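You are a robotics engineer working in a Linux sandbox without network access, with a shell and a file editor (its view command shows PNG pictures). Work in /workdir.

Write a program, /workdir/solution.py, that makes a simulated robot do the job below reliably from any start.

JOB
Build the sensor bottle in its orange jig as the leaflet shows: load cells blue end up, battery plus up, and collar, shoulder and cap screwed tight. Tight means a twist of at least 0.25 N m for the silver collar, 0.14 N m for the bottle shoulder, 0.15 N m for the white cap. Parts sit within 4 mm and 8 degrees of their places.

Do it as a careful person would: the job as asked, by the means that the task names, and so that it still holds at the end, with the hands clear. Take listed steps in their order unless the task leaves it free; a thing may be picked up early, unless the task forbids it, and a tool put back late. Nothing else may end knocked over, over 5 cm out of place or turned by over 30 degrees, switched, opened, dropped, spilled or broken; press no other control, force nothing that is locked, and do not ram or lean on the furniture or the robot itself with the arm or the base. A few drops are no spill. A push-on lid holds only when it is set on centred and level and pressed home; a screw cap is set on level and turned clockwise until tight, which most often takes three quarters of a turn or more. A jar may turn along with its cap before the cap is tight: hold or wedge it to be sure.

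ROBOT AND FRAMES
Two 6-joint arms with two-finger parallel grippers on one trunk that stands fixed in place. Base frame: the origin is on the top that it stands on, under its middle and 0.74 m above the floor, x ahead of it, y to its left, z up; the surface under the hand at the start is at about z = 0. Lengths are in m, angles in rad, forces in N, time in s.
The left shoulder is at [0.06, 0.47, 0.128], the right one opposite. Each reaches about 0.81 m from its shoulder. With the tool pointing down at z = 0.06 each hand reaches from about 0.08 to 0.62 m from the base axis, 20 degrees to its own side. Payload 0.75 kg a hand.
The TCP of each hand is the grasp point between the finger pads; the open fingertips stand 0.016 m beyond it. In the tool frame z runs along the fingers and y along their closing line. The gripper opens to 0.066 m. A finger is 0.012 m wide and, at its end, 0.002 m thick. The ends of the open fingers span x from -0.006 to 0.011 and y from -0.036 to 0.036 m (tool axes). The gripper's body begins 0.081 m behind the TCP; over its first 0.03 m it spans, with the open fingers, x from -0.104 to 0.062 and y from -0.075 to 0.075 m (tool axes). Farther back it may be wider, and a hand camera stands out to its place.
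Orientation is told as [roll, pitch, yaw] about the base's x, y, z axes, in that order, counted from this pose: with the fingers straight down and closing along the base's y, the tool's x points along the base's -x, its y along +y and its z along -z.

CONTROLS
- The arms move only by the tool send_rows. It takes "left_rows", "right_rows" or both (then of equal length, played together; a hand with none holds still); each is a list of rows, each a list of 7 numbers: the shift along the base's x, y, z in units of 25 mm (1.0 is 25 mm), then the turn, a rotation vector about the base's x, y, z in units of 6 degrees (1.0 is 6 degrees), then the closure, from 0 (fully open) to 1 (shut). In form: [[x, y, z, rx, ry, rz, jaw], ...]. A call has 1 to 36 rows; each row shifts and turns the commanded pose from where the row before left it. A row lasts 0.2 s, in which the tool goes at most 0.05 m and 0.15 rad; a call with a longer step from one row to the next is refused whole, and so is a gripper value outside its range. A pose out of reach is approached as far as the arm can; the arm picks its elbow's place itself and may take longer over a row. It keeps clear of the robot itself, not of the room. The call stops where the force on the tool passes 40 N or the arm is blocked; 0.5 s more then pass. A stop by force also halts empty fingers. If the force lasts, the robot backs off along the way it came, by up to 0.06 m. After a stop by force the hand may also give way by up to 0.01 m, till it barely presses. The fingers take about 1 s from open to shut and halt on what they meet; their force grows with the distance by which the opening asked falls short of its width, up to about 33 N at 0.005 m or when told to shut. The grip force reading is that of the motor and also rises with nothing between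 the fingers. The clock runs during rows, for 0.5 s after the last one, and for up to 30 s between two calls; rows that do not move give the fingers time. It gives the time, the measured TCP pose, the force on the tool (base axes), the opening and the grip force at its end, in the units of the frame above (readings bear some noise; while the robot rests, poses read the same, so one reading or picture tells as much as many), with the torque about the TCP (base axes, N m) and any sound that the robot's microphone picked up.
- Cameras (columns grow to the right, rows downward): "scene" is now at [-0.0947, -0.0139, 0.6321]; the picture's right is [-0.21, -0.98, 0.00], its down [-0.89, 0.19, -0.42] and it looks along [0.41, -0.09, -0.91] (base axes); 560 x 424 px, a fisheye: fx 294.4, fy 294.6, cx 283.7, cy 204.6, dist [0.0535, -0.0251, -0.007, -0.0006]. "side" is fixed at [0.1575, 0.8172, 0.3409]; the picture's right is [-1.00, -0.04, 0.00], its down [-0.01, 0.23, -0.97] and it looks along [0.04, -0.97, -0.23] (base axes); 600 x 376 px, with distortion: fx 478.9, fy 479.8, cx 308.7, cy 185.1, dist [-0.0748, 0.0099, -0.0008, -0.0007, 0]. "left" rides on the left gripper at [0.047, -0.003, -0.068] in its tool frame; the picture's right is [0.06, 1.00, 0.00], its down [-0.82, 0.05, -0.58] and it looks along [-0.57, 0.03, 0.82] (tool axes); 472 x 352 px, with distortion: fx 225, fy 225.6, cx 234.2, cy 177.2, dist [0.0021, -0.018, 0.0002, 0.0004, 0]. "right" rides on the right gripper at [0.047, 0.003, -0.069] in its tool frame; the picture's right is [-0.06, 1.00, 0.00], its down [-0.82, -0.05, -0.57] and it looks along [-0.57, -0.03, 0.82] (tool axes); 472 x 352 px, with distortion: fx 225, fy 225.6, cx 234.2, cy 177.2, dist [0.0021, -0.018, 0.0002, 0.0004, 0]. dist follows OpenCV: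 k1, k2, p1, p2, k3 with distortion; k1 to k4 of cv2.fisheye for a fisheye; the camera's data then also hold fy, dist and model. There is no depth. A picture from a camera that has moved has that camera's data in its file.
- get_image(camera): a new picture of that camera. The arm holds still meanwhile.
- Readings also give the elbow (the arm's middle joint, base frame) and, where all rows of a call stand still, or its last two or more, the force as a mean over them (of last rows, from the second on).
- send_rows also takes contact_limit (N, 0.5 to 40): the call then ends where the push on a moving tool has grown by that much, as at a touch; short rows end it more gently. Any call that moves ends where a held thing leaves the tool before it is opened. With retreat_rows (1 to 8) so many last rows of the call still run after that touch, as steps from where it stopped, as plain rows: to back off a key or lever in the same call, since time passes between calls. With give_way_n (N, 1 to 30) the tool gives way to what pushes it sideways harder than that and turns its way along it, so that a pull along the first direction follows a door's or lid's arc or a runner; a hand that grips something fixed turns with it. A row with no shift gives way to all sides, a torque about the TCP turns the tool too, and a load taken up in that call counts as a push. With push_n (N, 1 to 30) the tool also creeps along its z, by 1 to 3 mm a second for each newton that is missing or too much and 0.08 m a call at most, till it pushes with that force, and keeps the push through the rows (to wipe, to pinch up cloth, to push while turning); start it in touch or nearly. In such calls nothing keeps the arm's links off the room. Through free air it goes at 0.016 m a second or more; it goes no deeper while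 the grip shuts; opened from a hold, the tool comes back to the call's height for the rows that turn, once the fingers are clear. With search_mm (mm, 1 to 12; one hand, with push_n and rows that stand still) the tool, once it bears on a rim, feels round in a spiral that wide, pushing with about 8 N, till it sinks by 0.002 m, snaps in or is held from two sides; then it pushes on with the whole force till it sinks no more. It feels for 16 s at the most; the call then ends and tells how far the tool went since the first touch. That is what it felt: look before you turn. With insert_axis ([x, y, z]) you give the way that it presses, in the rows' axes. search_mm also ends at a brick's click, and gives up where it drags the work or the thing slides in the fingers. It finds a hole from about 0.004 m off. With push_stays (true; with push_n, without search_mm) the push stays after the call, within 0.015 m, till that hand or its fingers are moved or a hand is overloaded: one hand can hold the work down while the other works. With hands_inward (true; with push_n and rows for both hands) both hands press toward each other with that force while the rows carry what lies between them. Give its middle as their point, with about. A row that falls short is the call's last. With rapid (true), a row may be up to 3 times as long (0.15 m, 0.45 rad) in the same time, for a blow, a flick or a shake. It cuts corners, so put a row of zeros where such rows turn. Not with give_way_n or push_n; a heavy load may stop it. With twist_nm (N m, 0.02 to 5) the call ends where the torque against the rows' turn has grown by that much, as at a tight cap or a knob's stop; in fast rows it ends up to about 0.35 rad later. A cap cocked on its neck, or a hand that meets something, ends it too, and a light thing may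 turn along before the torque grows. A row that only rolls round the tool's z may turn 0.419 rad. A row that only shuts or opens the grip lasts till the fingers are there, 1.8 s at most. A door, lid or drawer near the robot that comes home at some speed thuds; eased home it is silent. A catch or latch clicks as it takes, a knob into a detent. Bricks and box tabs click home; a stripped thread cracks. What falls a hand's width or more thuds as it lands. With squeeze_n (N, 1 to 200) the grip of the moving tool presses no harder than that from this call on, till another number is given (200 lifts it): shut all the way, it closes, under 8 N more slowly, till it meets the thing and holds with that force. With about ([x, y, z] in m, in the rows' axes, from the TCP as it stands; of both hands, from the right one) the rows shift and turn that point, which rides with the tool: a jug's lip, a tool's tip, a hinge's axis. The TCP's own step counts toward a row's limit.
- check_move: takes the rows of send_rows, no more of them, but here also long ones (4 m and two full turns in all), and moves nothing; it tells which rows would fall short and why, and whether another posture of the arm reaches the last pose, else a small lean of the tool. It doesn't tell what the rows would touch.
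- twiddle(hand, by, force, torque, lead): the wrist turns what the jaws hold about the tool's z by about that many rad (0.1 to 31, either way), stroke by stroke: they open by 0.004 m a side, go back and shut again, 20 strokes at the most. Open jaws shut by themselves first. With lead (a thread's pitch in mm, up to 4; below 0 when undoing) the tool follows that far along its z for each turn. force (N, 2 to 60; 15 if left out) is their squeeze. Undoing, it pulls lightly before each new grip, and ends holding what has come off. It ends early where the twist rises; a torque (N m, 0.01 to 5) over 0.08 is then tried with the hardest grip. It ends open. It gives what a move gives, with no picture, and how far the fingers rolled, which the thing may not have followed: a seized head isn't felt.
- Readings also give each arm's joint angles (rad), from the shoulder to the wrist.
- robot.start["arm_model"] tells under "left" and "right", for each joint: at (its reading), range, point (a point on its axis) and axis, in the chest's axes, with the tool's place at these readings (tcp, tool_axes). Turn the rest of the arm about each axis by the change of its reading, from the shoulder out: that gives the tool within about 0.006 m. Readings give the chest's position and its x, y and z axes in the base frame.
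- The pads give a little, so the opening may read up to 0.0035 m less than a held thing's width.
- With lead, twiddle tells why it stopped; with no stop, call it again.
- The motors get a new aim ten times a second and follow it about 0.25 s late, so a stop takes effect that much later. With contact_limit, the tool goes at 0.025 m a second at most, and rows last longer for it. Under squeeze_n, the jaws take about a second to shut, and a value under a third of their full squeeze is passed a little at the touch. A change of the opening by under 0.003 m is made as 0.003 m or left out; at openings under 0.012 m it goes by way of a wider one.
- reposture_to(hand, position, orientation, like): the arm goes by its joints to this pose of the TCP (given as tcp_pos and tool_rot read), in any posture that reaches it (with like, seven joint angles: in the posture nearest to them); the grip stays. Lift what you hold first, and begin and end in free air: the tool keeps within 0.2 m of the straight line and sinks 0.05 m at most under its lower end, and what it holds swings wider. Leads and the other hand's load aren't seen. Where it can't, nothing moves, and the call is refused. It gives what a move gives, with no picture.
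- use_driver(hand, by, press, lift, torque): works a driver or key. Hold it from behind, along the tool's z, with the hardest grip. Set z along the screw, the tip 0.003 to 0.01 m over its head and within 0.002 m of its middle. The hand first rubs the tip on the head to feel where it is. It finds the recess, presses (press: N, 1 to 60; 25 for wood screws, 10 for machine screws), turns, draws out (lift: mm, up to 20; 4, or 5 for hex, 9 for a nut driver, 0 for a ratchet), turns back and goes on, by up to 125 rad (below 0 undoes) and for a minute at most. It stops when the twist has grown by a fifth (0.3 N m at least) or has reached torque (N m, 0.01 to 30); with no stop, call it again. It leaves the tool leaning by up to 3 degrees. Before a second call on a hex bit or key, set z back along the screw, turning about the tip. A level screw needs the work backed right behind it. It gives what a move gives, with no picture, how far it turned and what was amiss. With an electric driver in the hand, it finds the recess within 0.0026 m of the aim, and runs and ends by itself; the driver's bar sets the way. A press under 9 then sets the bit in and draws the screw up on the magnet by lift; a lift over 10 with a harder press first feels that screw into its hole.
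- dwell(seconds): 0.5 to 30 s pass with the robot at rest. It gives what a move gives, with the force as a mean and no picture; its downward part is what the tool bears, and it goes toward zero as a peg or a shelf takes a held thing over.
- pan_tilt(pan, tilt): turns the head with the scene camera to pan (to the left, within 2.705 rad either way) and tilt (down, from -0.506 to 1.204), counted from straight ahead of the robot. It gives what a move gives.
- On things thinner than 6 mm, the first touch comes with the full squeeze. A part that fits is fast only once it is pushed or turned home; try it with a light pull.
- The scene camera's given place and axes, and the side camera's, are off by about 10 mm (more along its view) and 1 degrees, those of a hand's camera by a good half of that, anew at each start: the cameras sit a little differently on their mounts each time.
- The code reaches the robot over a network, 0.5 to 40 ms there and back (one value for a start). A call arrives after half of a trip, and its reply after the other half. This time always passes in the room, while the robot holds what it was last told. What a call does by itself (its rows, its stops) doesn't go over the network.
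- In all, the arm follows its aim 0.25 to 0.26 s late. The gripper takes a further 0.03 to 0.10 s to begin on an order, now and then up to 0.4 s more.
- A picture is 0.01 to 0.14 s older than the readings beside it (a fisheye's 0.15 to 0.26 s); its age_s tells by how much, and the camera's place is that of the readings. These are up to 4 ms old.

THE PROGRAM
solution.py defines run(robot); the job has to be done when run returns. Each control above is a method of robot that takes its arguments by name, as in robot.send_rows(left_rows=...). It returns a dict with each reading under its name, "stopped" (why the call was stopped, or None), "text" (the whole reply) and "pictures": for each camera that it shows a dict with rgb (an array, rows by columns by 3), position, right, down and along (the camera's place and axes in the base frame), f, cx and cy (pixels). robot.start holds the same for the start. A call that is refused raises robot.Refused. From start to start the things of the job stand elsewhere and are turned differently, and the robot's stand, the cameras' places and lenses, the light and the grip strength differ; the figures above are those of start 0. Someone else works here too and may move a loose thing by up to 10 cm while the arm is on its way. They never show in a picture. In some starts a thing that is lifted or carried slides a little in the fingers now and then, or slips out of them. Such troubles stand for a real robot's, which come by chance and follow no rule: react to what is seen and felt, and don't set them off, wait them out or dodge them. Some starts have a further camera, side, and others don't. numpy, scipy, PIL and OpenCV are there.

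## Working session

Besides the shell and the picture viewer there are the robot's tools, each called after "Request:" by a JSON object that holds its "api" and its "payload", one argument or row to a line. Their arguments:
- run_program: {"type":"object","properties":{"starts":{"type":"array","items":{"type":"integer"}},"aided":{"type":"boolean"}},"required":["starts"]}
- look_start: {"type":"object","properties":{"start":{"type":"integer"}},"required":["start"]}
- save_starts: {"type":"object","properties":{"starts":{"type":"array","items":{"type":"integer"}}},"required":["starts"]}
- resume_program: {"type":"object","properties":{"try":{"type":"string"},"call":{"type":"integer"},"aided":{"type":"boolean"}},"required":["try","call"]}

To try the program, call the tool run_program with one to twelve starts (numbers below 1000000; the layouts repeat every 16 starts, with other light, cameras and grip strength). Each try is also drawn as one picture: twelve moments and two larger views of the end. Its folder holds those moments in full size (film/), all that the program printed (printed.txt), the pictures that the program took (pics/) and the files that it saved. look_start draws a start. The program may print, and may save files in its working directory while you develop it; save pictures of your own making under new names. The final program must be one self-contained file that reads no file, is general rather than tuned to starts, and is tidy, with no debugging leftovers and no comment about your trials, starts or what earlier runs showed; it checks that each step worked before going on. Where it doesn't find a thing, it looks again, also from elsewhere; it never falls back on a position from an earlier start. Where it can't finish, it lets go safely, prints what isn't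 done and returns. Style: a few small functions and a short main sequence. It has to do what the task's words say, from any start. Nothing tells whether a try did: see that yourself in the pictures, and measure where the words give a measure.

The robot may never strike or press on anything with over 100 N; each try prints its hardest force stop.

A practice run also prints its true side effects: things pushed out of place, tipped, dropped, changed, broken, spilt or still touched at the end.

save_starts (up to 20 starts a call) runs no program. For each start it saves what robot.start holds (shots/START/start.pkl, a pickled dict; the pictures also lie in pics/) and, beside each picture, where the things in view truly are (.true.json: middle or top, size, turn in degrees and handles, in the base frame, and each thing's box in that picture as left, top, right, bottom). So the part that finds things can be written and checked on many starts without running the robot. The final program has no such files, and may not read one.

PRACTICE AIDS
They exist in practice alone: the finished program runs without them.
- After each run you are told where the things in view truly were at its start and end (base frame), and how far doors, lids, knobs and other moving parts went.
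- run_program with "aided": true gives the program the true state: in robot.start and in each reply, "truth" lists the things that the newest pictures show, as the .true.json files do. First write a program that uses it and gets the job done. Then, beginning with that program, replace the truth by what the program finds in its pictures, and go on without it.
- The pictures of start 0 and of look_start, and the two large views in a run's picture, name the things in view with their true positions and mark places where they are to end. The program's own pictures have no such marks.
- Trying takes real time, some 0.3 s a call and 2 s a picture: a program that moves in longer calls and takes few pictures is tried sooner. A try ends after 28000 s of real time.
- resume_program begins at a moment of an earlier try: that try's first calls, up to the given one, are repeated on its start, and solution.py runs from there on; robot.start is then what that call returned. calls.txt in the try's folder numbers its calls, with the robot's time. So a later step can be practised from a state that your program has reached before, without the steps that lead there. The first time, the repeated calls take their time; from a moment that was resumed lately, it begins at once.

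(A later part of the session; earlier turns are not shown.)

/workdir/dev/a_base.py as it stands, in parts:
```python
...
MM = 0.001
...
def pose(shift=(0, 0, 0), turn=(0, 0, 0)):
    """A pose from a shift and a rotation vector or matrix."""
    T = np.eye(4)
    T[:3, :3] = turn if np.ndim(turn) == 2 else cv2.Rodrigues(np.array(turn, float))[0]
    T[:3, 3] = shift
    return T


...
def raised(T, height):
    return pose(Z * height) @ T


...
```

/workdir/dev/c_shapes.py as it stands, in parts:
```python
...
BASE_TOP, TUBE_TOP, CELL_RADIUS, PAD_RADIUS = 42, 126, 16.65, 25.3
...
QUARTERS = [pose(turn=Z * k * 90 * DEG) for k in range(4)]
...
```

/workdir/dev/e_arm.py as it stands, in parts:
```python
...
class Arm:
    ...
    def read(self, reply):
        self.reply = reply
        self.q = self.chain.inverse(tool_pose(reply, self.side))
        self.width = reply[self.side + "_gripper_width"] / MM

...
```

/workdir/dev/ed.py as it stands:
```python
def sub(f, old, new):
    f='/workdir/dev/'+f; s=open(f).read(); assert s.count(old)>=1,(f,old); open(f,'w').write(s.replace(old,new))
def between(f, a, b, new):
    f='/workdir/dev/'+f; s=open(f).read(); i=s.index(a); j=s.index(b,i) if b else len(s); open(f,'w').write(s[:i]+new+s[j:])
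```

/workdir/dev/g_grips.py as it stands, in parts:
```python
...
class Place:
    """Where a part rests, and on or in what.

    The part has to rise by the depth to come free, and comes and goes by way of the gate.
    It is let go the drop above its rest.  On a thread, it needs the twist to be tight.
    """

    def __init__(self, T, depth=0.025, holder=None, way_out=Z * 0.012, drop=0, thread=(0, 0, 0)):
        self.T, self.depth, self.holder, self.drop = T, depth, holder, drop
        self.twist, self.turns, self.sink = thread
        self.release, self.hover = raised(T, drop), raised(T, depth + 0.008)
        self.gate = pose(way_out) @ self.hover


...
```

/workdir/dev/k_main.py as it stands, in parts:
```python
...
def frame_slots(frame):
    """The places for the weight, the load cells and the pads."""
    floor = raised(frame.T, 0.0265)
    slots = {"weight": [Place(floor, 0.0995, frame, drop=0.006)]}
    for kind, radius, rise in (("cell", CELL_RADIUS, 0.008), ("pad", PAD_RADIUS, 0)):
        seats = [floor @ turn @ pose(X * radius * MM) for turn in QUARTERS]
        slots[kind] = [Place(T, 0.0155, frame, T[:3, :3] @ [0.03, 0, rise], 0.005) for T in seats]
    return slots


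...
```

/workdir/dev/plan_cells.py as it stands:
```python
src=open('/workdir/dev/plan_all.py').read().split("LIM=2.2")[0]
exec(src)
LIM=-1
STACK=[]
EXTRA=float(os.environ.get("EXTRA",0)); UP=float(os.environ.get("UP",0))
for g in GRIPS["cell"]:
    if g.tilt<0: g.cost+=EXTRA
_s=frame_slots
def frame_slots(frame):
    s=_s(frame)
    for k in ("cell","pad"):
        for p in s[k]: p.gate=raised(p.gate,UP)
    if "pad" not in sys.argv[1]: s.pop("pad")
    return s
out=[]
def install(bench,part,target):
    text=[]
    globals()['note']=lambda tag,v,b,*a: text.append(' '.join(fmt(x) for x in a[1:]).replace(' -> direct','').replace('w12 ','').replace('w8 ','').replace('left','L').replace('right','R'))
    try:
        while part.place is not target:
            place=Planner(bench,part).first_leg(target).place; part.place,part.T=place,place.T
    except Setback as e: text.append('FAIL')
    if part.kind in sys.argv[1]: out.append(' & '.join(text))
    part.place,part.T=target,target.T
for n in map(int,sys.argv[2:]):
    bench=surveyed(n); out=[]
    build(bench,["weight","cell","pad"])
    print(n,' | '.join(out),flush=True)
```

```bash
cd /workdir/runs/086_start126; grep -v "   step" log.txt | cut -c1-220 | tail -70
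```

```text
 155 plan cell 1.61 left w12 t-4 -> direct
 158 spot cell [[1.6 4.9 0. ] mm [ 1.5 -0.4 -0. ] deg] 0.85/29
 162 spot cell [[-1.5 -0.2 -0.4] mm [0.1 1.4 0.2] deg] 0.86/53
 170 lowered [[ 0.3  0.2 -0.5] mm [0.5 0.3 0.1] deg]
 171 gripped 11.10
 172    follow foot [123.8 282.9  27.1]
 173    follow foot [124.3 282.4  40. ]
 174    follow foot [151.6 -70.8  60.6]
 175 line_up frame [[-1.7 -0.9  0.9] mm [-0.  -0.   0.1] deg] cell [[-1.  -0.6 -0.6] mm [-0.6  0.5 -0.2] deg] 0.88/263 0.93/54
 175 before [150.6 -71.4  60. ]
 175 after [150.5 -63.4  60.6]
 176    follow foot [149.7 -37.9  49.5]
 177    follow foot [152.7 -36.5  52.6]
 178 line_up frame [[-1.1 -0.5  0.1] mm [-0.5 -0.  -0.5] deg] cell [[0. 0. 0.] mm [0. 0. 0.] deg] 0.75/306 0.00/0
 188 mouth [[-0.2 -0.2 15.8] mm [-0.3  0.1  0.1] deg]
 193 PECK cell height 14.5 [[-0.3 -0.9 14.5] mm [-0.8 -0.  -0. ] deg] [0.1, -0.3, 8.5]
 194    follow foot [153.3 -35.1  56.4]
 195    follow foot [153.2 -36.2  53.1]
 196 line_up frame [[-1.3  0.1  0.2] mm [-0.2 -0.  -0.4] deg] cell [[0. 0. 0.] mm [0. 0. 0.] deg] 0.73/282 0.00/0
 200 mouth [[ 1.4 -0.1 16.1] mm [ 0.2 -0.1  0.4] deg]
 205 PECK cell height 14.6 [[ 1.4 -1.  14.6] mm [-1.  -0.2 -0.2] deg] [-1.6, 5.6, 7.6]
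 206    follow foot [153.6 -37.3  53.7]
 207 line_up frame [[-1.1  0.5  0.2] mm [-0.2 -0.  -0.4] deg] cell [[0. 0. 0.] mm [0. 0. 0.] deg] 0.74/287 0.00/0
 210 mouth [[ 0.8 -0.  16.2] mm [0.3 0.2 0.6] deg]
 216 PECK cell height 14.2 [[ 0.6 -1.3 14.2] mm [-0.9 -0.1  0. ] deg] [1.3, -0.4, 11.0]
 217    follow foot [153.7 -36.1  53. ]
 218    follow foot [156.6 -65.4  59.2]
 219    follow foot [153.8 -67.6  58.5]
 220 SWIVEL cell [[-0.  -0.3 -0.1] mm [-0.2  0.   0.1] deg] [32, 27, 35, 32, 40, 44, 43, 40, 46, 28, 31, 23, 19, 17, 13, 14, 14] 0.85/45
 221    follow foot [152.9 -39.1  46. ]
 222    follow foot [153.2 -36.9  52.1]
 223 line_up frame [[-1.   0.1  0.2] mm [-0.2 -0.  -0.4] deg] cell [[0. 0. 0.] mm [0. 0. 0.] deg] 0.75/290 0.00/0
 235 mouth [[ 0.5 -0.5 16.7] mm [-0.  -0.1  0.3] deg]
 240 PECK cell height 14.1 [[ 0.4 -1.5 14.1] mm [-0.8 -0.2  0.3] deg] [-1.3, 0.9, 6.9]
 241    follow foot [153.5 -36.8  55.1]
 242    follow foot [153.4 -36.6  56.4]
 243    follow foot [153.7 -38.3  53.8]
 244 line_up frame [[-1.2 -0.   0.2] mm [-0.4 -0.1 -0.3] deg] cell [[ 0.6  0.2 -0.4] mm [-0.2  0.2 -0.4] deg] 0.81/306 0.00/0
 248 mouth [[ 0.3  0.9 15.4] mm [0.3 0.5 0.2] deg]
 254 PECK cell height 13.5 [[ 0.6 -0.9 13.5] mm [-1.3  0.2  0. ] deg] [1.1, -6.4, 13.3]
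 255    follow foot [154.9 -36.2  52.4]
 256 line_up frame [[-1.3 -0.   0. ] mm [-0.2 -0.1 -0.3] deg] cell [[0. 0. 0.] mm [0. 0. 0.] deg] 0.76/296 0.00/0
 259 mouth [[ 1.1 -1.3 16.8] mm [-0.   0.   0.2] deg]
 265 PECK cell height 13.5 [[ 0.2 -1.8 13.5] mm [-1.  -0.2 -0.1] deg] [-0.3, 2.0, 10.2]
 266    follow foot [151.9 -36.3  53.1]
 267 line_up frame [[-1.2  0.3  0.4] mm [-0.1 -0.1 -0.5] deg] cell [[0. 0. 0.] mm [0. 0. 0.] deg] 0.74/286 0.00/0
 272 mouth [[ 1.1 -0.  14.9] mm [0.3 0.2 0.8] deg]
 278 PECK cell height 13.2 [[ 1.5 -0.2 13.2] mm [-0.6 -0.  -0.1] deg] [-1.7, 5.6, 10.6]
 279    follow foot [153.8 -35.8  52. ]
 280    follow foot [155.6 -65.9  58.6]
 281 SWIVEL cell [[-0.5 -6.6  0.1] mm [-5.5  0.1  0.5] deg] [14, 21, 24, 29, 33, 50, 45, 39, 36, 29, 24, 23, 25, 18, 13, 8, 11] 0.87/57
 282    follow foot [153.5 -36.2  49.7]
 283    follow foot [154.1 -36.2  51.9]
 284 line_up frame [[-0.8 -0.2  0.4] mm [-0.4 -0.1 -0.4] deg] cell [[ 0.  -0.1  0.1] mm [ 0.  0. -0.] deg] 0.84/289 0.39/7
 305 mouth [[-1.1  0.1 14.7] mm [-0.3 -0.1 -0.3] deg]
 310 PECK cell height 4.5 [[-1.   1.2  4.5] mm [-0.4 -0.2 -0.4] deg] [3.5, -12.4, 1.5]
 311 line_up frame [[-1.5 -0.2  0.3] mm [-1.3 -0.1 -0.4] deg] cell [[0. 0. 0.] mm [0. 0. 0.] deg] 0.77/339 0.00/0
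 320 spot cell [[-1.1 -1.1 -0.2] mm [-0.2 -0.2  1.2] deg] 0.84/21
 320 PLACED cell [[-1.1 -1.1 -0.2] mm [-0.2 -0.2  1.2] deg] [([0.155, -0.036, 0.058], -90.0, 0)] [([0.155, -0.02, 0.066], -90.0, 0)]
```

```bash
cd /workdir/dev; python - <<'E'
from ed import *
sub("g_grips.py",'''    The part has to rise by the depth to come free, and comes and goes by way of the gate.
    It is let go the drop above its rest.  On a thread, it needs the twist to be tight.
    """

    def __init__(self, T, depth=0.025, holder=None, way_out=Z * 0.012, drop=0, thread=(0, 0, 0)):''','''    The part has to rise by the depth to come free, hovers a margin above that, and comes and goes by
    way of the gate.  It is let go the drop above its rest.  On a thread, it needs the twist to be tight.
    """

    def __init__(self, T, depth=0.025, holder=None, way_out=Z * 0.012, drop=0, margin=0.008, thread=(0, 0, 0)):''')
sub("g_grips.py","raised(T, depth + 0.008)","raised(T, depth + margin)")
sub("k_main.py",'''    for kind, radius, rise in (("cell", CELL_RADIUS, 0.008), ("pad", PAD_RADIUS, 0)):
        seats = [floor @ turn @ pose(X * radius * MM) for turn in QUARTERS]
        slots[kind] = [Place(T, 0.0155, frame, T[:3, :3] @ [0.03, 0, rise], 0.005) for T in seats]
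''','''    for kind, radius, margin in (("cell", CELL_RADIUS, 0.015), ("pad", PAD_RADIUS, 0.012)):
        seats = [floor @ turn @ pose(X * radius * MM) for turn in QUARTERS]
        slots[kind] = [Place(T, 0.0155, frame, T[:3, 0] * 0.03, 0.005, margin) for T in seats]
''')
s=open("plan_cells.py").read()
a=s.index("EXTRA=float"); b=s.index("out=[]")
s=s[:a]+'''_s=frame_slots
def frame_slots(frame):
    s=_s(frame)
    for p in s["pad"]:
        d=float(os.environ.get("UP",0)); p.gate=raised(p.gate,d); p.hover=raised(p.hover,d)
    return s
'''+s[b:]
open("plan_cells.py","w").write(s)
E
(time (UP=0 python plan_cells.py cellpad 0 2 3 4 5 10 12 14 15 > /tmp/a.txt 2>&1 &  UP=-0.004 python plan_cells.py pad 0 2 3 4 5 10 12 14 15 > /tmp/b.txt 2>&1; wait)); cat /tmp/a.txt; echo; cat /tmp/b.txt
```

```text
0 1.88 R t40 | 0.97 L t-4 | 0.73 L t22 | 0.65 L t22 | 1.27 L t15 | 1.24 R t20 | 1.06 L t15 | 0.85 L t15
2 0.91 L t-4 | 0.86 L t-4 | 0.73 L t22 | 0.65 L t22 | 1.11 L t15 | 1.07 L t15 | 0.98 L t15 | 0.90 L t15
3 3.21 L t22 -> [ 303 -102] up & 1.09 R t-12 | 0.70 R t22 | 0.65 R t22 | 0.62 L t22 | 1.80 L t20 | 1.75 R t30 | 1.41 R t20 | 1.13 R t15
4 3.22 L t22 -> [303 -53] up & 1.09 R t-12 | 0.71 L t22 | 0.64 R t22 | 0.62 L t22 | 1.72 L t20 | 1.32 L t15 | 1.06 R t15 | 0.85 L t15
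5 3.03 R t40 | 0.73 L t22 | 0.64 R t22 | 0.64 L t22 | 1.49 R t20 | 1.42 L t15 | 0.88 R t15 | 0.85 L t15
10 1.28 L t-4 | 0.92 L t-4 | 0.71 L t22 | 0.62 L t22 | 1.10 L t15 | 1.09 L t15 | 0.96 L t15 | 0.90 L t15
12 0.86 L t-4 | 0.86 L t22 | 0.75 L t22 | 0.64 L t22 | 1.16 L t15 | 1.08 L t15 | 0.96 L t15 | 0.88 L t15
14 1.55 L t-4 | 0.88 L t22 | 0.88 L t22 | 0.68 L t22 | 1.68 L t15 | 1.01 L t15 | 1.00 L t15 | 0.67 R t15
15 0.89 L t-4 | 0.92 L t22 | 0.78 L t22 | 0.67 L t22 | 1.29 L t15 | 1.06 L t15 | 0.97 L t15 | 0.84 L t15

0 1.27 L t15 | 1.24 R t20 | 1.07 L t15 | 0.85 L t15
2 1.12 L t15 | 1.07 L t15 | 0.97 L t15 | 0.90 L t15
3 1.75 R t30 | 1.61 L t20 | 1.41 R t20 | 1.14 R t15
4 1.63 L t20 | 1.30 L t15 | 1.07 R t15 | 0.85 L t15
5 1.49 R t20 | 1.39 L t15 | 0.88 R t15 | 0.85 L t15
10 1.11 L t15 | 1.09 L t15 | 0.96 L t15 | 0.90 L t15
12 1.16 L t15 | 1.10 L t15 | 0.97 L t15 | 0.85 L t15
14 1.68 L t15 | 1.01 L t15 | 0.98 L t15 | 0.67 R t15
15 1.29 L t15 | 1.04 L t15 | 0.99 L t15 | 0.85 L t15
real	4m13.000s
user	8m20.510s
sys	0m0.457s
```

```bash
cd /workdir/dev; python finalize.py; cp /workdir/solution.py old/final_v3.py; python -m py_compile /workdir/solution.py; diff old/final_v2.py old/final_v3.py
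```

```text
never read: ['run', '__init__', '_']
1675 lines; long: []
longest: [(32, 'outline'), (30, 'lower'), (26, 'candidates'), (24, 'best_grasp'), (20, 'slide_into_place'), (20, 'route'), (20, 'refine'), (19, 'turn_stroke')]
['log(']
909,910c909,911
<     "cell": [*grips(12, 20, 57, [(-4, 8, 11), (-12, 6, 11), (22, 0.5, 11), (30, 1, 11), (-20, 6, 11)], alike=180),
<              *grips(12, 20, 57, [(40, 1.5, 11), (-30, 5, 11)], alike=180, cost=0.8),
---
>     "cell": [*grips(12, 20, 57, [(22, 0.5, 11), (30, 1, 11)], alike=180, cost=0.2),
>              *grips(12, 20, 57, [(-4, 8, 11), (-12, 6, 11), (-20, 6, 11), (40, 1.5, 11), (-30, 5, 11)],
>                     alike=180, cost=0.45),
930,931c931,932
<     The part has to rise by the depth to come free, and comes and goes by way of the gate.
<     It is let go the drop above its rest.  On a thread, it needs the twist to be tight.
---
>     The part has to rise by the depth to come free, hovers a margin above that, and comes and goes by
>     way of the gate.  It is let go the drop above its rest.  On a thread, it needs the twist to be tight.
934c935
<     def __init__(self, T, depth=0.025, holder=None, way_out=Z * 0.012, drop=0, thread=(0, 0, 0)):
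---
>     def __init__(self, T, depth=0.025, holder=None, way_out=Z * 0.012, drop=0, margin=0.008, thread=(0, 0, 0)):
937c938
<         self.release, self.hover = raised(T, drop), raised(T, depth + 0.008)
---
>         self.release, self.hover = raised(T, drop), raised(T, depth + margin)
1425a1427,1449
> def find_swivel(bench, arm):
>     """Looks whether the held part has swivelled far between the pads."""
>     part, view, pivot, worths = arm.held, arm.look(), pose(Z * 0.01), {}
>     for angle in range(-16, 17, 2):
>         part.T = arm.tool @ pivot @ pose(turn=Y * angle * DEG) @ inv(pivot) @ part.in_hand
>         body = bench.see(arm, view, {part: in_fingers(arm, 0.3)}, 4)[part]
>         worths[body] = body.match * body.count * (1 if angle else 1.2)
>     best = max(worths, key=worths.get)
>     part.in_hand = inv(arm.tool) @ view.T @ best.T
> 
> 
> def peck(bench, arm, place, offset):
>     """Lowers the held part onto its place, aside by the offset.  Returns whether it has gone in."""
>     part, low_enough = arm.held, place.drop + (3 if place.holder else 7.5) * MM
>     arm.go(raised(place.hover, 0.003) @ inv(part.in_hand), 2)
>     seat = line_up(bench, arm, place)
>     goal, foot = seat @ pose(offset) @ inv(part.in_hand), part.in_hand[:3, 3]
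>     arm.lower(raised(goal, place.depth + MM), foot)
>     floor = place.drop or -4 * MM
>     height = floor + arm.lower(raised(goal, floor), foot, 1.5)
>     return height < low_enough and gap(line_up(bench, arm, place), arm.tool @ part.in_hand)[2] < low_enough + MM
> 
> 
1428c1452
<     part, low_enough = arm.held, place.drop + (3 if place.holder else 7.5) * MM
---
>     part = arm.held
1431c1455,1457
<     for offset in [*PECKS, None]:
---
>     for i, offset in enumerate(PECKS):
>         if peck(bench, arm, place, offset):
>             return
1433,1443c1459,1462
<         if offset is None:
<             raise Setback(f"the {part.kind} does not go into its place")
<         seat = line_up(bench, arm, place)
<         goal, foot = seat @ pose(offset) @ inv(part.in_hand), part.in_hand[:3, 3]
<         arm.lower(raised(goal, place.depth + MM), foot)
<         floor = place.drop or -4 * MM
<         height = floor + arm.lower(raised(goal, floor), foot, 1.5)
<         if height < low_enough:
<             seen = gap(line_up(bench, arm, place), arm.tool @ part.in_hand)
<             if seen[2] < low_enough + MM:
<                 return
---
>         if i % 4 == 2:
>             arm.go(place.gate @ inv(part.in_hand))
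>             find_swivel(bench, arm)
>     raise Setback(f"the {part.kind} does not go into its place")
1612,1614c1631,1633
<     for kind, radius in (("cell", CELL_RADIUS), ("pad", PAD_RADIUS)):
<         slots[kind] = [Place(floor @ turn @ pose(X * radius * MM), 0.0155, frame, (floor @ turn)[:3, 0] * 0.03, 0.005)
<                        for turn in QUARTERS]
---
>     for kind, radius, margin in (("cell", CELL_RADIUS, 0.015), ("pad", PAD_RADIUS, 0.012)):
>         seats = [floor @ turn @ pose(X * radius * MM) for turn in QUARTERS]
>         slots[kind] = [Place(T, 0.0155, frame, T[:3, 0] * 0.03, 0.005, margin) for T in seats]
```

Request:
{"api": "run_program", "payload": {
  "starts": [132,133,134,135,136,137,138,139,140,141,142,147]
}}

```text
start 132: the program ran to its end; ended at 1875 s after 1653 calls; force stops 0; side effects: none; picture: runs/087_start132/film.png
truly, at the start (base frame, m): load cell middle [0.275, 0.227, 0.038], turned 0.0 degrees; black grip pad middle [0.331, 0.227, 0.051], turned 180.0 degrees; load cell middle [0.275, 0.172, 0.038], turned 0.0 degrees; black grip pad middle [0.331, 0.172, 0.051], turned 180.0 degrees; load cell middle [0.275, 0.117, 0.038], turned 0.0 degrees; black grip pad middle [0.331, 0.117, 0.051], turned 180.0 degrees; load cell middle [0.275, 0.062, 0.038], turned 0.0 degrees; black grip pad middle [0.331, 0.062, 0.051], turned 180.0 degrees; brass weight middle [0.37, -0.175, 0.062], turned -90.0 degrees; purple sensor board middle [0.109, -0.338, 0.007], turned 53.0 degrees; yellow battery middle [0.117, -0.083, 0.011], turned -64.0 degrees; teal light ring middle [0.426, -0.006, 0.005], turned 146.0 degrees; silver collar middle [0.191, -0.06, 0.015], turned 159.0 degrees; bottle shoulder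 middle [0.255, -0.333, 0.025], turned -92.0 degrees; white cap middle [0.162, -0.141, 0.009], turned -161.0 degrees; bottle frame middle [0.305, -0.07, 0.066], turned -90.0 degrees
truly, at the end (base frame, m): load cell middle [0.289, -0.07, 0.058], turned -1.0 degrees; black grip pad middle [0.305, -0.044, 0.072], turned 87.0 degrees; load cell middle [0.305, -0.054, 0.058], turned -91.0 degrees; black grip pad middle [0.33, -0.071, 0.072], turned -2.0 degrees; load cell middle [0.321, -0.071, 0.058], turned 179.0 degrees; black grip pad middle [0.279, -0.07, 0.072], turned 179.0 degrees; load cell middle [0.305, -0.087, 0.058], turned 89.0 degrees; black grip pad middle [0.304, -0.096, 0.072], turned -93.0 degrees; brass weight middle [0.305, -0.071, 0.082], turned -66.0 degrees; purple sensor board middle [0.305, -0.07, 0.147], turned 146.0 degrees; yellow battery middle [0.305, -0.07, 0.153], turned -108.0 degrees; teal light ring middle [0.306, -0.07, 0.185], turned 145.0 degrees; silver collar middle [0.305, -0.07, 0.131], turned -27.0 degrees; bottle shoulder middle [0.305, -0.07, 0.162], turned 160.0 degrees; white cap middle [0.305, -0.07, 0.198], turned 177.0 degrees; oscilloscope scale knob middle [0.559, -0.595, 0.115], turned to 0.0 degrees (shut 0.0, open 270.0)
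truly, parts that move: oscilloscope scale knob turns from 0 (shut) to 270 (open) degrees: 0 at the start, 0 to 0 on the way, 0 at the end

start 133: the program ran to its end; ended at 1739 s after 1549 calls; force stops 0; side effects: none; picture: runs/087_start133/film.png
truly, at the start (base frame, m): load cell middle [0.225, 0.227, 0.038], turned 0.0 degrees; black grip pad middle [0.281, 0.227, 0.051], turned 180.0 degrees; load cell middle [0.225, 0.172, 0.038], turned 0.0 degrees; black grip pad middle [0.281, 0.172, 0.051], turned 180.0 degrees; load cell middle [0.225, 0.117, 0.038], turned 0.0 degrees; black grip pad middle [0.281, 0.117, 0.051], turned 180.0 degrees; load cell middle [0.225, 0.062, 0.038], turned 0.0 degrees; black grip pad middle [0.281, 0.062, 0.051], turned 180.0 degrees; brass weight middle [0.32, -0.175, 0.062], turned -90.0 degrees; purple sensor board middle [0.137, -0.079, 0.007], turned -81.0 degrees; yellow battery middle [0.273, -0.333, 0.011], turned -31.0 degrees; teal light ring middle [0.181, -0.358, 0.005], turned -13.0 degrees; silver collar middle [0.381, 0.089, 0.015], turned -173.0 degrees; bottle shoulder middle [0.233, -0.234, 0.025], turned -112.0 degrees; white cap middle [0.148, -0.213, 0.009], turned 43.0 degrees; bottle frame middle [0.255, -0.07, 0.066], turned -90.0 degrees
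truly, at the end (base frame, m): load cell middle [0.239, -0.07, 0.058], turned 0.0 degrees; black grip pad middle [0.281, -0.071, 0.072], turned -1.0 degrees; load cell middle [0.255, -0.054, 0.058], turned -90.0 degrees; black grip pad middle [0.23, -0.07, 0.072], turned 178.0 degrees; load cell middle [0.272, -0.07, 0.058], turned 180.0 degrees; black grip pad middle [0.255, -0.096, 0.072], turned -90.0 degrees; load cell middle [0.255, -0.087, 0.058], turned 90.0 degrees; black grip pad middle [0.256, -0.045, 0.072], turned 89.0 degrees; brass weight middle [0.255, -0.071, 0.082], turned -56.0 degrees; purple sensor board middle [0.255, -0.071, 0.147], turned -157.0 degrees; yellow battery middle [0.255, -0.07, 0.153], turned -10.0 degrees; teal light ring middle [0.255, -0.07, 0.185], turned -133.0 degrees; silver collar middle [0.255, -0.07, 0.131], turned 135.0 degrees; bottle shoulder middle [0.255, -0.07, 0.163], turned -45.0 degrees; white cap middle [0.255, -0.07, 0.198], turned 18.0 degrees; oscilloscope scale knob middle [0.509, -0.595, 0.115], turned to 0.0 degrees (shut 0.0, open 270.0)
truly, parts that move: oscilloscope scale knob turns from 0 (shut) to 270 (open) degrees: 0 at the start, 0 to 0 on the way, 0 at the end

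start 134: the program ran to its end; ended at 1805 s after 1625 calls; force stops 0; side effects: none; picture: runs/087_start134/film.png
truly, at the start (base frame, m): load cell middle [0.225, 0.227, 0.038], turned 0.0 degrees; black grip pad middle [0.281, 0.227, 0.051], turned 180.0 degrees; load cell middle [0.225, 0.172, 0.038], turned 0.0 degrees; black grip pad middle [0.281, 0.172, 0.051], turned 180.0 degrees; load cell middle [0.225, 0.117, 0.038], turned 0.0 degrees; black grip pad middle [0.281, 0.117, 0.051], turned 180.0 degrees; load cell middle [0.225, 0.062, 0.038], turned 0.0 degrees; black grip pad middle [0.281, 0.062, 0.051], turned 180.0 degrees; brass weight middle [0.32, -0.175, 0.062], turned -90.0 degrees; purple sensor board middle [0.345, -0.49, 0.007], turned 62.0 degrees; yellow battery middle [0.296, -0.358, 0.011], turned -135.0 degrees; teal light ring middle [0.455, -0.25, 0.005], turned 172.0 degrees; silver collar middle [0.18, -0.173, 0.015], turned -57.0 degrees; bottle shoulder middle [0.332, 0.025, 0.025], turned 109.0 degrees; white cap middle [0.154, -0.094, 0.009], turned -97.0 degrees; bottle leaflet middle [0.513, 0.06, 0.133], turned -91.0 degrees
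truly, at the end (base frame, m): load cell middle [0.238, -0.07, 0.058], turned -1.0 degrees; black grip pad middle [0.281, -0.071, 0.072], turned -2.0 degrees; load cell middle [0.255, -0.054, 0.058], turned -91.0 degrees; black grip pad middle [0.229, -0.07, 0.072], turned 177.0 degrees; load cell middle [0.271, -0.07, 0.058], turned 179.0 degrees; black grip pad middle [0.254, -0.096, 0.072], turned -91.0 degrees; load cell middle [0.255, -0.087, 0.058], turned 89.0 degrees; black grip pad middle [0.256, -0.045, 0.072], turned 88.0 degrees; brass weight middle [0.255, -0.07, 0.082], turned -66.0 degrees; purple sensor board middle [0.255, -0.07, 0.147], turned 137.0 degrees; yellow battery middle [0.255, -0.07, 0.153], turned -123.0 degrees; teal light ring middle [0.255, -0.07, 0.185], turned -100.0 degrees; silver collar middle [0.255, -0.07, 0.131], turned 177.0 degrees; bottle shoulder middle [0.255, -0.07, 0.162], turned -26.0 degrees; white cap middle [0.255, -0.07, 0.198], turned -108.0 degrees; oscilloscope scale knob middle [0.509, -0.595, 0.115], turned to 0.0 degrees (shut 0.0, open 270.0)
truly, parts that move: oscilloscope scale knob turns from 0 (shut) to 270 (open) degrees: 0 at the start, 0 to 0 on the way, 0 at the end; oscilloscope level knob turns from 0 (shut) to 270 (open) degrees: 0 at the start, 0 to 0 on the way, 0 at the end

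start 135: the program ran to its end; ended at 1759 s after 1578 calls; force stops 0; side effects: none; picture: runs/087_start135/film.png
truly, at the start (base frame, m): load cell middle [0.225, 0.277, 0.038], turned 0.0 degrees; black grip pad middle [0.281, 0.277, 0.051], turned 180.0 degrees; load cell middle [0.225, 0.222, 0.038], turned 0.0 degrees; black grip pad middle [0.281, 0.222, 0.051], turned 180.0 degrees; load cell middle [0.225, 0.167, 0.038], turned 0.0 degrees; black grip pad middle [0.281, 0.167, 0.051], turned 180.0 degrees; load cell middle [0.225, 0.112, 0.038], turned 0.0 degrees; black grip pad middle [0.281, 0.112, 0.051], turned 180.0 degrees; brass weight middle [0.32, -0.125, 0.062], turned -90.0 degrees; purple sensor board middle [0.219, -0.235, 0.007], turned 66.0 degrees; yellow battery middle [0.422, -0.139, 0.011], turned 110.0 degrees; teal light ring middle [0.144, -0.025, 0.005], turned -167.0 degrees; silver collar middle [0.136, -0.19, 0.015], turned -176.0 degrees; bottle shoulder middle [0.418, 0.066, 0.025], turned 44.0 degrees; white cap middle [0.431, -0.277, 0.009], turned -141.0 degrees; bottle frame middle [0.255, -0.02, 0.066], turned -90.0 degrees
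truly, at the end (base frame, m): load cell middle [0.271, -0.021, 0.058], turned -1.0 degrees; black grip pad middle [0.281, -0.021, 0.072], turned -2.0 degrees; load cell middle [0.239, -0.02, 0.058], turned -1.0 degrees; black grip pad middle [0.256, 0.005, 0.072], turned 88.0 degrees; load cell middle [0.255, -0.004, 0.058], turned -91.0 degrees; black grip pad middle [0.229, -0.02, 0.072], turned 177.0 degrees; load cell middle [0.255, -0.037, 0.058], turned 89.0 degrees; black grip pad middle [0.255, -0.046, 0.072], turned -91.0 degrees; brass weight middle [0.254, -0.02, 0.082], turned -77.0 degrees; purple sensor board middle [0.255, -0.021, 0.147], turned 83.0 degrees; yellow battery middle [0.255, -0.021, 0.153], turned 118.0 degrees; teal light ring middle [0.255, -0.02, 0.185], turned -167.0 degrees; silver collar middle [0.255, -0.02, 0.131], turned 61.0 degrees; bottle shoulder middle [0.255, -0.02, 0.162], turned 177.0 degrees; white cap middle [0.255, -0.02, 0.198], turned -164.0 degrees; oscilloscope scale knob middle [0.509, -0.545, 0.115], turned to 0.0 degrees (shut 0.0, open 270.0)
truly, parts that move: oscilloscope scale knob turns from 0 (shut) to 270 (open) degrees: 0 at the start, 0 to 0 on the way, 0 at the end; oscilloscope power button slides from 0 (shut) to 2 (open) mm: -0 at the start, -0 to -0 on the way, -0 at the end

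start 136: the program ran to its end; ended at 1748 s after 1551 calls; force stops 0; side effects: none; picture: runs/087_start136/film.png
truly, at the start (base frame, m): load cell middle [0.275, 0.227, 0.038], turned 0.0 degrees; black grip pad middle [0.331, 0.227, 0.051], turned 180.0 degrees; load cell middle [0.275, 0.172, 0.038], turned 0.0 degrees; black grip pad middle [0.331, 0.172, 0.051], turned 180.0 degrees; load cell middle [0.275, 0.117, 0.038], turned 0.0 degrees; black grip pad middle [0.331, 0.117, 0.051], turned 180.0 degrees; load cell middle [0.275, 0.062, 0.038], turned 0.0 degrees; black grip pad middle [0.331, 0.062, 0.051], turned 180.0 degrees; brass weight middle [0.37, -0.175, 0.062], turned -90.0 degrees; purple sensor board middle [0.459, -0.254, 0.007], turned -36.0 degrees; yellow battery middle [0.153, -0.043, 0.011], turned 17.0 degrees; teal light ring middle [0.458, -0.331, 0.005], turned 71.0 degrees; silver collar middle [0.175, 0.032, 0.015], turned 97.0 degrees; bottle shoulder middle [0.406, -0.055, 0.025], turned -163.0 degrees; white cap middle [0.258, -0.284, 0.009], turned -164.0 degrees; bottle frame middle [0.305, -0.07, 0.066], turned -90.0 degrees
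truly, at the end (base frame, m): load cell middle [0.305, -0.054, 0.058], turned -91.0 degrees; black grip pad middle [0.306, -0.045, 0.072], turned 88.0 degrees; load cell middle [0.288, -0.07, 0.058], turned -1.0 degrees; black grip pad middle [0.331, -0.071, 0.072], turned -2.0 degrees; load cell middle [0.321, -0.071, 0.058], turned 179.0 degrees; black grip pad middle [0.279, -0.069, 0.072], turned 179.0 degrees; load cell middle [0.305, -0.087, 0.058], turned 89.0 degrees; black grip pad middle [0.304, -0.096, 0.072], turned -93.0 degrees; brass weight middle [0.305, -0.07, 0.082], turned -70.0 degrees; purple sensor board middle [0.305, -0.07, 0.147], turned 6.0 degrees; yellow battery middle [0.305, -0.07, 0.153], turned -28.0 degrees; teal light ring middle [0.305, -0.07, 0.185], turned 96.0 degrees; silver collar middle [0.305, -0.07, 0.131], turned 56.0 degrees; bottle shoulder middle [0.305, -0.07, 0.163], turned 14.0 degrees; white cap middle [0.305, -0.07, 0.198], turned -160.0 degrees; oscilloscope scale knob middle [0.559, -0.595, 0.115], turned to 0.0 degrees (shut 0.0, open 270.0)
truly, parts that move: oscilloscope scale knob turns from 0 (shut) to 270 (open) degrees: 0 at the start, 0 to 0 on the way, 0 at the end; oscilloscope power button slides from 0 (shut) to 2 (open) mm: -0 at the start, -0 to -0 on the way, -0 at the end

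start 137: the program ran to its end; ended at 1748 s after 1564 calls; force stops 0; side effects: none; picture: runs/087_start137/film.png
truly, at the start (base frame, m): load cell middle [0.175, 0.278, 0.038], turned 0.0 degrees; black grip pad middle [0.231, 0.277, 0.051], turned 180.0 degrees; load cell middle [0.175, 0.223, 0.038], turned 0.0 degrees; black grip pad middle [0.231, 0.222, 0.051], turned 180.0 degrees; load cell middle [0.175, 0.168, 0.038], turned 0.0 degrees; black grip pad middle [0.231, 0.168, 0.051], turned 180.0 degrees; load cell middle [0.175, 0.113, 0.038], turned 0.0 degrees; black grip pad middle [0.231, 0.112, 0.051], turned 180.0 degrees; brass weight middle [0.27, -0.125, 0.062], turned -90.0 degrees; purple sensor board middle [0.195, -0.3, 0.007], turned 27.0 degrees; yellow battery middle [0.319, -0.228, 0.011], turned -30.0 degrees; teal light ring middle [0.397, -0.22, 0.005], turned -94.0 degrees; silver collar middle [0.101, -0.257, 0.015], turned 41.0 degrees; bottle shoulder middle [0.082, -0.089, 0.025], turned 86.0 degrees; white cap middle [0.332, -0.063, 0.009], turned -165.0 degrees; bottle leaflet middle [0.5, 0.059, 0.133], turned -93.0 degrees
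truly, at the end (base frame, m): load cell middle [0.221, -0.02, 0.058], turned -1.0 degrees; black grip pad middle [0.231, -0.021, 0.072], turned -2.0 degrees; load cell middle [0.188, -0.02, 0.058], turned -1.0 degrees; black grip pad middle [0.179, -0.02, 0.072], turned 178.0 degrees; load cell middle [0.205, -0.004, 0.058], turned -91.0 degrees; black grip pad middle [0.206, 0.006, 0.072], turned 88.0 degrees; load cell middle [0.205, -0.037, 0.058], turned 89.0 degrees; black grip pad middle [0.205, -0.046, 0.072], turned -91.0 degrees; brass weight middle [0.205, -0.02, 0.082], turned -77.0 degrees; purple sensor board middle [0.205, -0.02, 0.147], turned 58.0 degrees; yellow battery middle [0.205, -0.02, 0.153], turned -26.0 degrees; teal light ring middle [0.205, -0.02, 0.185], turned -21.0 degrees; silver collar middle [0.205, -0.02, 0.131], turned -69.0 degrees; bottle shoulder middle [0.205, -0.02, 0.162], turned 102.0 degrees; white cap middle [0.205, -0.02, 0.198], turned -131.0 degrees; oscilloscope scale knob middle [0.459, -0.545, 0.115], turned to 0.0 degrees (shut 0.0, open 270.0)
truly, parts that move: oscilloscope scale knob turns from 0 (shut) to 270 (open) degrees: 0 at the start, 0 to 0 on the way, 0 at the end; oscilloscope power button slides from 0 (shut) to 2 (open) mm: -0 at the start, -0 to -0 on the way, -0 at the end

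start 138: the program ran to its end; ended at 1676 s after 1527 calls; force stops 0; side effects: none; picture: runs/087_start138/film.png
truly, at the start (base frame, m): load cell middle [0.275, 0.327, 0.038], turned 0.0 degrees; black grip pad middle [0.331, 0.327, 0.051], turned 180.0 degrees; load cell middle [0.275, 0.272, 0.038], turned 0.0 degrees; black grip pad middle [0.331, 0.272, 0.051], turned 180.0 degrees; load cell middle [0.275, 0.217, 0.038], turned 0.0 degrees; black grip pad middle [0.331, 0.217, 0.051], turned 180.0 degrees; load cell middle [0.275, 0.162, 0.038], turned 0.0 degrees; black grip pad middle [0.331, 0.162, 0.051], turned 180.0 degrees; brass weight middle [0.37, -0.075, 0.062], turned -90.0 degrees; purple sensor board middle [0.336, -0.184, 0.007], turned 43.0 degrees; yellow battery middle [0.463, -0.047, 0.011], turned 69.0 degrees; teal light ring middle [0.179, -0.153, 0.005], turned 24.0 degrees; silver collar middle [0.148, -0.011, 0.015], turned 15.0 degrees; bottle shoulder middle [0.457, 0.066, 0.025], turned 10.0 degrees; white cap middle [0.427, -0.128, 0.009], turned -178.0 degrees; bottle frame middle [0.305, 0.03, 0.066], turned -90.0 degrees
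truly, at the end (base frame, m): load cell middle [0.322, 0.03, 0.058], turned 0.0 degrees; black grip pad middle [0.331, 0.03, 0.072], turned 0.0 degrees; load cell middle [0.289, 0.03, 0.058], turned 0.0 degrees; black grip pad middle [0.305, 0.005, 0.072], turned -90.0 degrees; load cell middle [0.305, 0.014, 0.058], turned -90.0 degrees; black grip pad middle [0.279, 0.03, 0.072], turned 179.0 degrees; load cell middle [0.305, 0.047, 0.058], turned -90.0 degrees; black grip pad middle [0.305, 0.056, 0.072], turned 89.0 degrees; brass weight middle [0.305, 0.03, 0.082], turned -90.0 degrees; purple sensor board middle [0.305, 0.03, 0.147], turned 75.0 degrees; yellow battery middle [0.305, 0.03, 0.153], turned 73.0 degrees; teal light ring middle [0.305, 0.031, 0.185], turned 39.0 degrees; silver collar middle [0.305, 0.03, 0.131], turned 11.0 degrees; bottle shoulder middle [0.305, 0.03, 0.163], turned -65.0 degrees; white cap middle [0.305, 0.03, 0.198], turned -171.0 degrees; oscilloscope scale knob middle [0.559, -0.495, 0.115], turned to 0.0 degrees (shut 0.0, open 270.0)
truly, parts that move: oscilloscope scale knob turns from 0 (shut) to 270 (open) degrees: 0 at the start, 0 to 0 on the way, 0 at the end

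start 139: the program ran to its end; ended at 1698 s after 1502 calls; force stops 0; side effects: none; picture: runs/087_start139/film.png
truly, at the start (base frame, m): load cell middle [0.225, 0.277, 0.038], turned 0.0 degrees; black grip pad middle [0.281, 0.277, 0.051], turned 180.0 degrees; load cell middle [0.225, 0.222, 0.038], turned 0.0 degrees; black grip pad middle [0.281, 0.222, 0.051], turned 180.0 degrees; load cell middle [0.225, 0.167, 0.038], turned 0.0 degrees; black grip pad middle [0.281, 0.167, 0.051], turned 180.0 degrees; load cell middle [0.225, 0.112, 0.038], turned 0.0 degrees; black grip pad middle [0.281, 0.112, 0.051], turned 180.0 degrees; brass weight middle [0.32, -0.125, 0.062], turned -90.0 degrees; purple sensor board middle [0.329, -0.352, 0.007], turned -30.0 degrees; yellow battery middle [0.419, -0.192, 0.011], turned -85.0 degrees; teal light ring middle [0.308, -0.27, 0.005], turned 10.0 degrees; silver collar middle [0.389, -0.056, 0.015], turned -80.0 degrees; bottle shoulder middle [0.154, -0.055, 0.025], turned 12.0 degrees; white cap middle [0.233, -0.416, 0.009], turned -82.0 degrees; bottle frame middle [0.255, -0.02, 0.066], turned -90.0 degrees
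truly, at the end (base frame, m): load cell middle [0.271, -0.02, 0.058], turned -1.0 degrees; black grip pad middle [0.281, -0.021, 0.072], turned -2.0 degrees; load cell middle [0.238, -0.02, 0.058], turned -1.0 degrees; black grip pad middle [0.256, 0.005, 0.072], turned 88.0 degrees; load cell middle [0.255, -0.004, 0.058], turned -91.0 degrees; black grip pad middle [0.229, -0.02, 0.072], turned 178.0 degrees; load cell middle [0.255, -0.037, 0.058], turned 89.0 degrees; black grip pad middle [0.254, -0.046, 0.072], turned -91.0 degrees; brass weight middle [0.255, -0.02, 0.082], turned -76.0 degrees; purple sensor board middle [0.255, -0.02, 0.147], turned 12.0 degrees; yellow battery middle [0.255, -0.02, 0.153], turned -134.0 degrees; teal light ring middle [0.255, -0.02, 0.185], turned 36.0 degrees; silver collar middle [0.255, -0.02, 0.131], turned -83.0 degrees; bottle shoulder middle [0.255, -0.02, 0.163], turned 46.0 degrees; white cap middle [0.255, -0.02, 0.198], turned -18.0 degrees; oscilloscope scale knob middle [0.509, -0.545, 0.115], turned to 0.0 degrees (shut 0.0, open 270.0)
truly, parts that move: oscilloscope scale knob turns from 0 (shut) to 270 (open) degrees: 0 at the start, 0 to 0 on the way, 0 at the end; oscilloscope power button slides from 0 (shut) to 2 (open) mm: -0 at the start, -0 to -0 on the way, -0 at the end; oscilloscope level knob turns from 0 (shut) to 270 (open) degrees: 0 at the start, 0 to 0 on the way, 0 at the end

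start 140: the program ran to its end; ended at 1686 s after 1490 calls; force stops 0; side effects: none; picture: runs/087_start140/film.png
truly, at the start (base frame, m): load cell middle [0.225, 0.328, 0.038], turned 0.0 degrees; black grip pad middle [0.281, 0.327, 0.051], turned 180.0 degrees; load cell middle [0.225, 0.273, 0.038], turned 0.0 degrees; black grip pad middle [0.281, 0.272, 0.051], turned 180.0 degrees; load cell middle [0.225, 0.218, 0.038], turned 0.0 degrees; black grip pad middle [0.281, 0.217, 0.051], turned 180.0 degrees; load cell middle [0.225, 0.163, 0.038], turned 0.0 degrees; black grip pad middle [0.281, 0.162, 0.051], turned 180.0 degrees; brass weight middle [0.32, -0.075, 0.062], turned -90.0 degrees; purple sensor board middle [0.291, -0.162, 0.007], turned -94.0 degrees; yellow battery middle [0.202, -0.102, 0.011], turned -147.0 degrees; teal light ring middle [0.24, -0.33, 0.005], turned 12.0 degrees; silver collar middle [0.113, 0.148, 0.015], turned 52.0 degrees; bottle shoulder middle [0.097, -0.017, 0.025], turned 130.0 degrees; white cap middle [0.15, -0.156, 0.009], turned -171.0 degrees; oscilloscope scale knob middle [0.509, -0.495, 0.115], turned to 0.0 degrees (shut 0.0, open 270.0)
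truly, at the end (base frame, m): load cell middle [0.254, 0.014, 0.058], turned -91.0 degrees; black grip pad middle [0.281, 0.029, 0.072], turned -2.0 degrees; load cell middle [0.239, 0.03, 0.058], turned -1.0 degrees; black grip pad middle [0.256, 0.056, 0.072], turned 88.0 degrees; load cell middle [0.271, 0.03, 0.058], turned 179.0 degrees; black grip pad middle [0.23, 0.031, 0.072], turned 178.0 degrees; load cell middle [0.255, 0.046, 0.058], turned -91.0 degrees; black grip pad middle [0.254, 0.004, 0.072], turned -91.0 degrees; brass weight middle [0.255, 0.03, 0.082], turned -93.0 degrees; purple sensor board middle [0.255, 0.03, 0.147], turned -65.0 degrees; yellow battery middle [0.254, 0.03, 0.153], turned -168.0 degrees; teal light ring middle [0.255, 0.03, 0.185], turned 113.0 degrees; silver collar middle [0.255, 0.03, 0.131], turned 46.0 degrees; bottle shoulder middle [0.255, 0.03, 0.163], turned 167.0 degrees; white cap middle [0.255, 0.03, 0.198], turned 163.0 degrees; oscilloscope scale knob middle [0.509, -0.495, 0.115], turned to 0.0 degrees (shut 0.0, open 270.0)
truly, parts that move: oscilloscope scale knob turns from 0 (shut) to 270 (open) degrees: 0 at the start, 0 to 0 on the way, 0 at the end; oscilloscope power button slides from 0 (shut) to 2 (open) mm: -0 at the start, -0 to -0 on the way, -0 at the end

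start 141: the program ran to its end; ended at 1740 s after 1592 calls; force stops 0; side effects: none; picture: runs/087_start141/film.png
truly, at the start (base frame, m): load cell middle [0.225, 0.277, 0.038], turned 0.0 degrees; black grip pad middle [0.281, 0.277, 0.051], turned 180.0 degrees; load cell middle [0.225, 0.222, 0.038], turned 0.0 degrees; black grip pad middle [0.281, 0.222, 0.051], turned 180.0 degrees; load cell middle [0.225, 0.167, 0.038], turned 0.0 degrees; black grip pad middle [0.281, 0.167, 0.051], turned 180.0 degrees; load cell middle [0.225, 0.112, 0.038], turned 0.0 degrees; black grip pad middle [0.281, 0.112, 0.051], turned 180.0 degrees; brass weight middle [0.32, -0.125, 0.062], turned -90.0 degrees; purple sensor board middle [0.438, -0.371, 0.007], turned -126.0 degrees; yellow battery middle [0.16, 0.022, 0.011], turned -5.0 degrees; teal light ring middle [0.37, -0.064, 0.005], turned 116.0 degrees; silver collar middle [0.377, 0.038, 0.015], turned -53.0 degrees; bottle shoulder middle [0.17, -0.107, 0.025], turned 25.0 degrees; white cap middle [0.257, -0.143, 0.009], turned -19.0 degrees; bottle frame middle [0.255, -0.02, 0.066], turned -90.0 degrees
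truly, at the end (base frame, m): load cell middle [0.272, -0.021, 0.058], turned -1.0 degrees; black grip pad middle [0.281, -0.021, 0.072], turned -2.0 degrees; load cell middle [0.239, -0.02, 0.058], turned -1.0 degrees; black grip pad middle [0.229, -0.02, 0.072], turned 178.0 degrees; load cell middle [0.255, -0.004, 0.058], turned -91.0 degrees; black grip pad middle [0.256, 0.005, 0.072], turned 89.0 degrees; load cell middle [0.255, -0.037, 0.058], turned 89.0 degrees; black grip pad middle [0.255, -0.046, 0.072], turned -91.0 degrees; brass weight middle [0.255, -0.02, 0.082], turned -63.0 degrees; purple sensor board middle [0.256, -0.021, 0.147], turned -135.0 degrees; yellow battery middle [0.256, -0.021, 0.153], turned -3.0 degrees; teal light ring middle [0.255, -0.02, 0.185], turned 156.0 degrees; silver collar middle [0.255, -0.02, 0.131], turned -99.0 degrees; bottle shoulder middle [0.255, -0.02, 0.163], turned 73.0 degrees; white cap middle [0.255, -0.02, 0.198], turned 57.0 degrees; oscilloscope scale knob middle [0.509, -0.545, 0.115], turned to 0.0 degrees (shut 0.0, open 270.0)
truly, parts that move: oscilloscope scale knob turns from 0 (shut) to 270 (open) degrees: 0 at the start, 0 to 0 on the way, 0 at the end

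start 142: the program ran to its end; ended at 1730 s after 1417 calls; force stops 0; side effects: none; picture: runs/087_start142/film.png
truly, at the start (base frame, m): load cell middle [0.125, 0.278, 0.038], turned 0.0 degrees; black grip pad middle [0.181, 0.277, 0.051], turned 180.0 degrees; load cell middle [0.125, 0.223, 0.038], turned 0.0 degrees; black grip pad middle [0.181, 0.222, 0.051], turned 180.0 degrees; load cell middle [0.125, 0.168, 0.038], turned 0.0 degrees; black grip pad middle [0.181, 0.168, 0.051], turned 180.0 degrees; load cell middle [0.125, 0.113, 0.038], turned 0.0 degrees; black grip pad middle [0.181, 0.112, 0.051], turned 180.0 degrees; brass weight middle [0.22, -0.125, 0.062], turned -90.0 degrees; purple sensor board middle [0.124, -0.317, 0.007], turned 20.0 degrees; yellow battery middle [-0.003, -0.129, 0.011], turned 166.0 degrees; teal light ring middle [0.284, -0.254, 0.005], turned -75.0 degrees; silver collar middle [0.313, 0.062, 0.015], turned 108.0 degrees; bottle shoulder middle [-0.073, -0.176, 0.025], turned -41.0 degrees; white cap middle [-0.064, -0.322, 0.009], turned -86.0 degrees; bottle frame middle [0.155, -0.02, 0.066], turned -90.0 degrees
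truly, at the end (base frame, m): load cell middle [0.154, -0.037, 0.058], turned -91.0 degrees; black grip pad middle [0.18, -0.021, 0.072], turned -1.0 degrees; load cell middle [0.171, -0.02, 0.058], turned 179.0 degrees; black grip pad middle [0.156, 0.006, 0.072], turned 89.0 degrees; load cell middle [0.138, -0.02, 0.058], turned -1.0 degrees; black grip pad middle [0.154, -0.046, 0.072], turned -91.0 degrees; load cell middle [0.155, -0.004, 0.058], turned -91.0 degrees; black grip pad middle [0.129, -0.02, 0.072], turned 179.0 degrees; brass weight middle [0.155, -0.02, 0.082], turned -80.0 degrees; yellow battery middle [0.155, -0.02, 0.153], turned 155.0 degrees; teal light ring middle [0.155, -0.021, 0.186], turned -35.0 degrees; silver collar middle [0.155, -0.02, 0.131], turned 71.0 degrees; bottle shoulder middle [0.155, -0.02, 0.163], turned -78.0 degrees; white cap middle [-0.016, -0.399, 0.009], turned -97.0 degrees; oscilloscope scale knob middle [0.409, -0.545, 0.115], turned to 0.0 degrees (shut 0.0, open 270.0); oscilloscope time knob middle [0.404, -0.586, 0.115], turned to 0.0 degrees (shut 0.0, open 270.0)
truly, parts that move: oscilloscope scale knob turns from 0 (shut) to 270 (open) degrees: 0 at the start, 0 to 0 on the way, 0 at the end; oscilloscope time knob turns from 0 (shut) to 270 (open) degrees: 0 at the start, 0 to 0 on the way, 0 at the end; oscilloscope power button slides from 0 (shut) to 2 (open) mm: -0 at the start, -0 to -0 on the way, -0 at the end
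Stopped, as the cap is not where it was.  Not done: cap.

start 147: the program ran to its end; ended at 1824 s after 1645 calls; force stops 0; side effects: none; picture: runs/087_start147/film.png
truly, at the start (base frame, m): load cell middle [0.275, 0.177, 0.038], turned 0.0 degrees; black grip pad middle [0.331, 0.177, 0.051], turned 180.0 degrees; load cell middle [0.275, 0.122, 0.038], turned 0.0 degrees; black grip pad middle [0.331, 0.122, 0.051], turned 180.0 degrees; load cell middle [0.275, 0.067, 0.038], turned 0.0 degrees; black grip pad middle [0.331, 0.067, 0.051], turned 180.0 degrees; load cell middle [0.275, 0.012, 0.038], turned 0.0 degrees; black grip pad middle [0.331, 0.012, 0.051], turned 180.0 degrees; brass weight middle [0.37, -0.225, 0.062], turned -90.0 degrees; purple sensor board middle [0.154, -0.132, 0.007], turned -48.0 degrees; yellow battery middle [0.431, -0.204, 0.011], turned -153.0 degrees; teal light ring middle [0.254, -0.551, 0.005], turned -116.0 degrees; silver collar middle [0.425, -0.053, 0.015], turned -146.0 degrees; bottle shoulder middle [0.263, -0.436, 0.025], turned -138.0 degrees; white cap middle [0.272, -0.231, 0.009], turned 132.0 degrees; bottle frame middle [0.305, -0.12, 0.066], turned -90.0 degrees
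truly, at the end (base frame, m): load cell middle [0.305, -0.104, 0.058], turned -91.0 degrees; black grip pad middle [0.279, -0.119, 0.072], turned 178.0 degrees; load cell middle [0.321, -0.121, 0.058], turned 179.0 degrees; black grip pad middle [0.305, -0.094, 0.072], turned 89.0 degrees; load cell middle [0.305, -0.137, 0.058], turned 89.0 degrees; black grip pad middle [0.304, -0.146, 0.072], turned -92.0 degrees; load cell middle [0.288, -0.12, 0.058], turned -1.0 degrees; black grip pad middle [0.331, -0.12, 0.072], turned -2.0 degrees; brass weight middle [0.305, -0.12, 0.082], turned -48.0 degrees; purple sensor board middle [0.305, -0.121, 0.147], turned -49.0 degrees; yellow battery middle [0.305, -0.121, 0.153], turned -151.0 degrees; teal light ring middle [0.305, -0.121, 0.185], turned -45.0 degrees; silver collar middle [0.305, -0.12, 0.131], turned 122.0 degrees; bottle shoulder middle [0.305, -0.12, 0.162], turned -65.0 degrees; white cap middle [0.305, -0.12, 0.198], turned 153.0 degrees; oscilloscope scale knob middle [0.559, -0.645, 0.115], turned to 0.0 degrees (shut 0.0, open 270.0)
truly, parts that move: oscilloscope scale knob turns from 0 (shut) to 270 (open) degrees: 0 at the start, 0 to 0 on the way, 0 at the end; oscilloscope level knob turns from 0 (shut) to 270 (open) degrees: 0 at the start, 0 to 0 on the way, 0 at the end
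```

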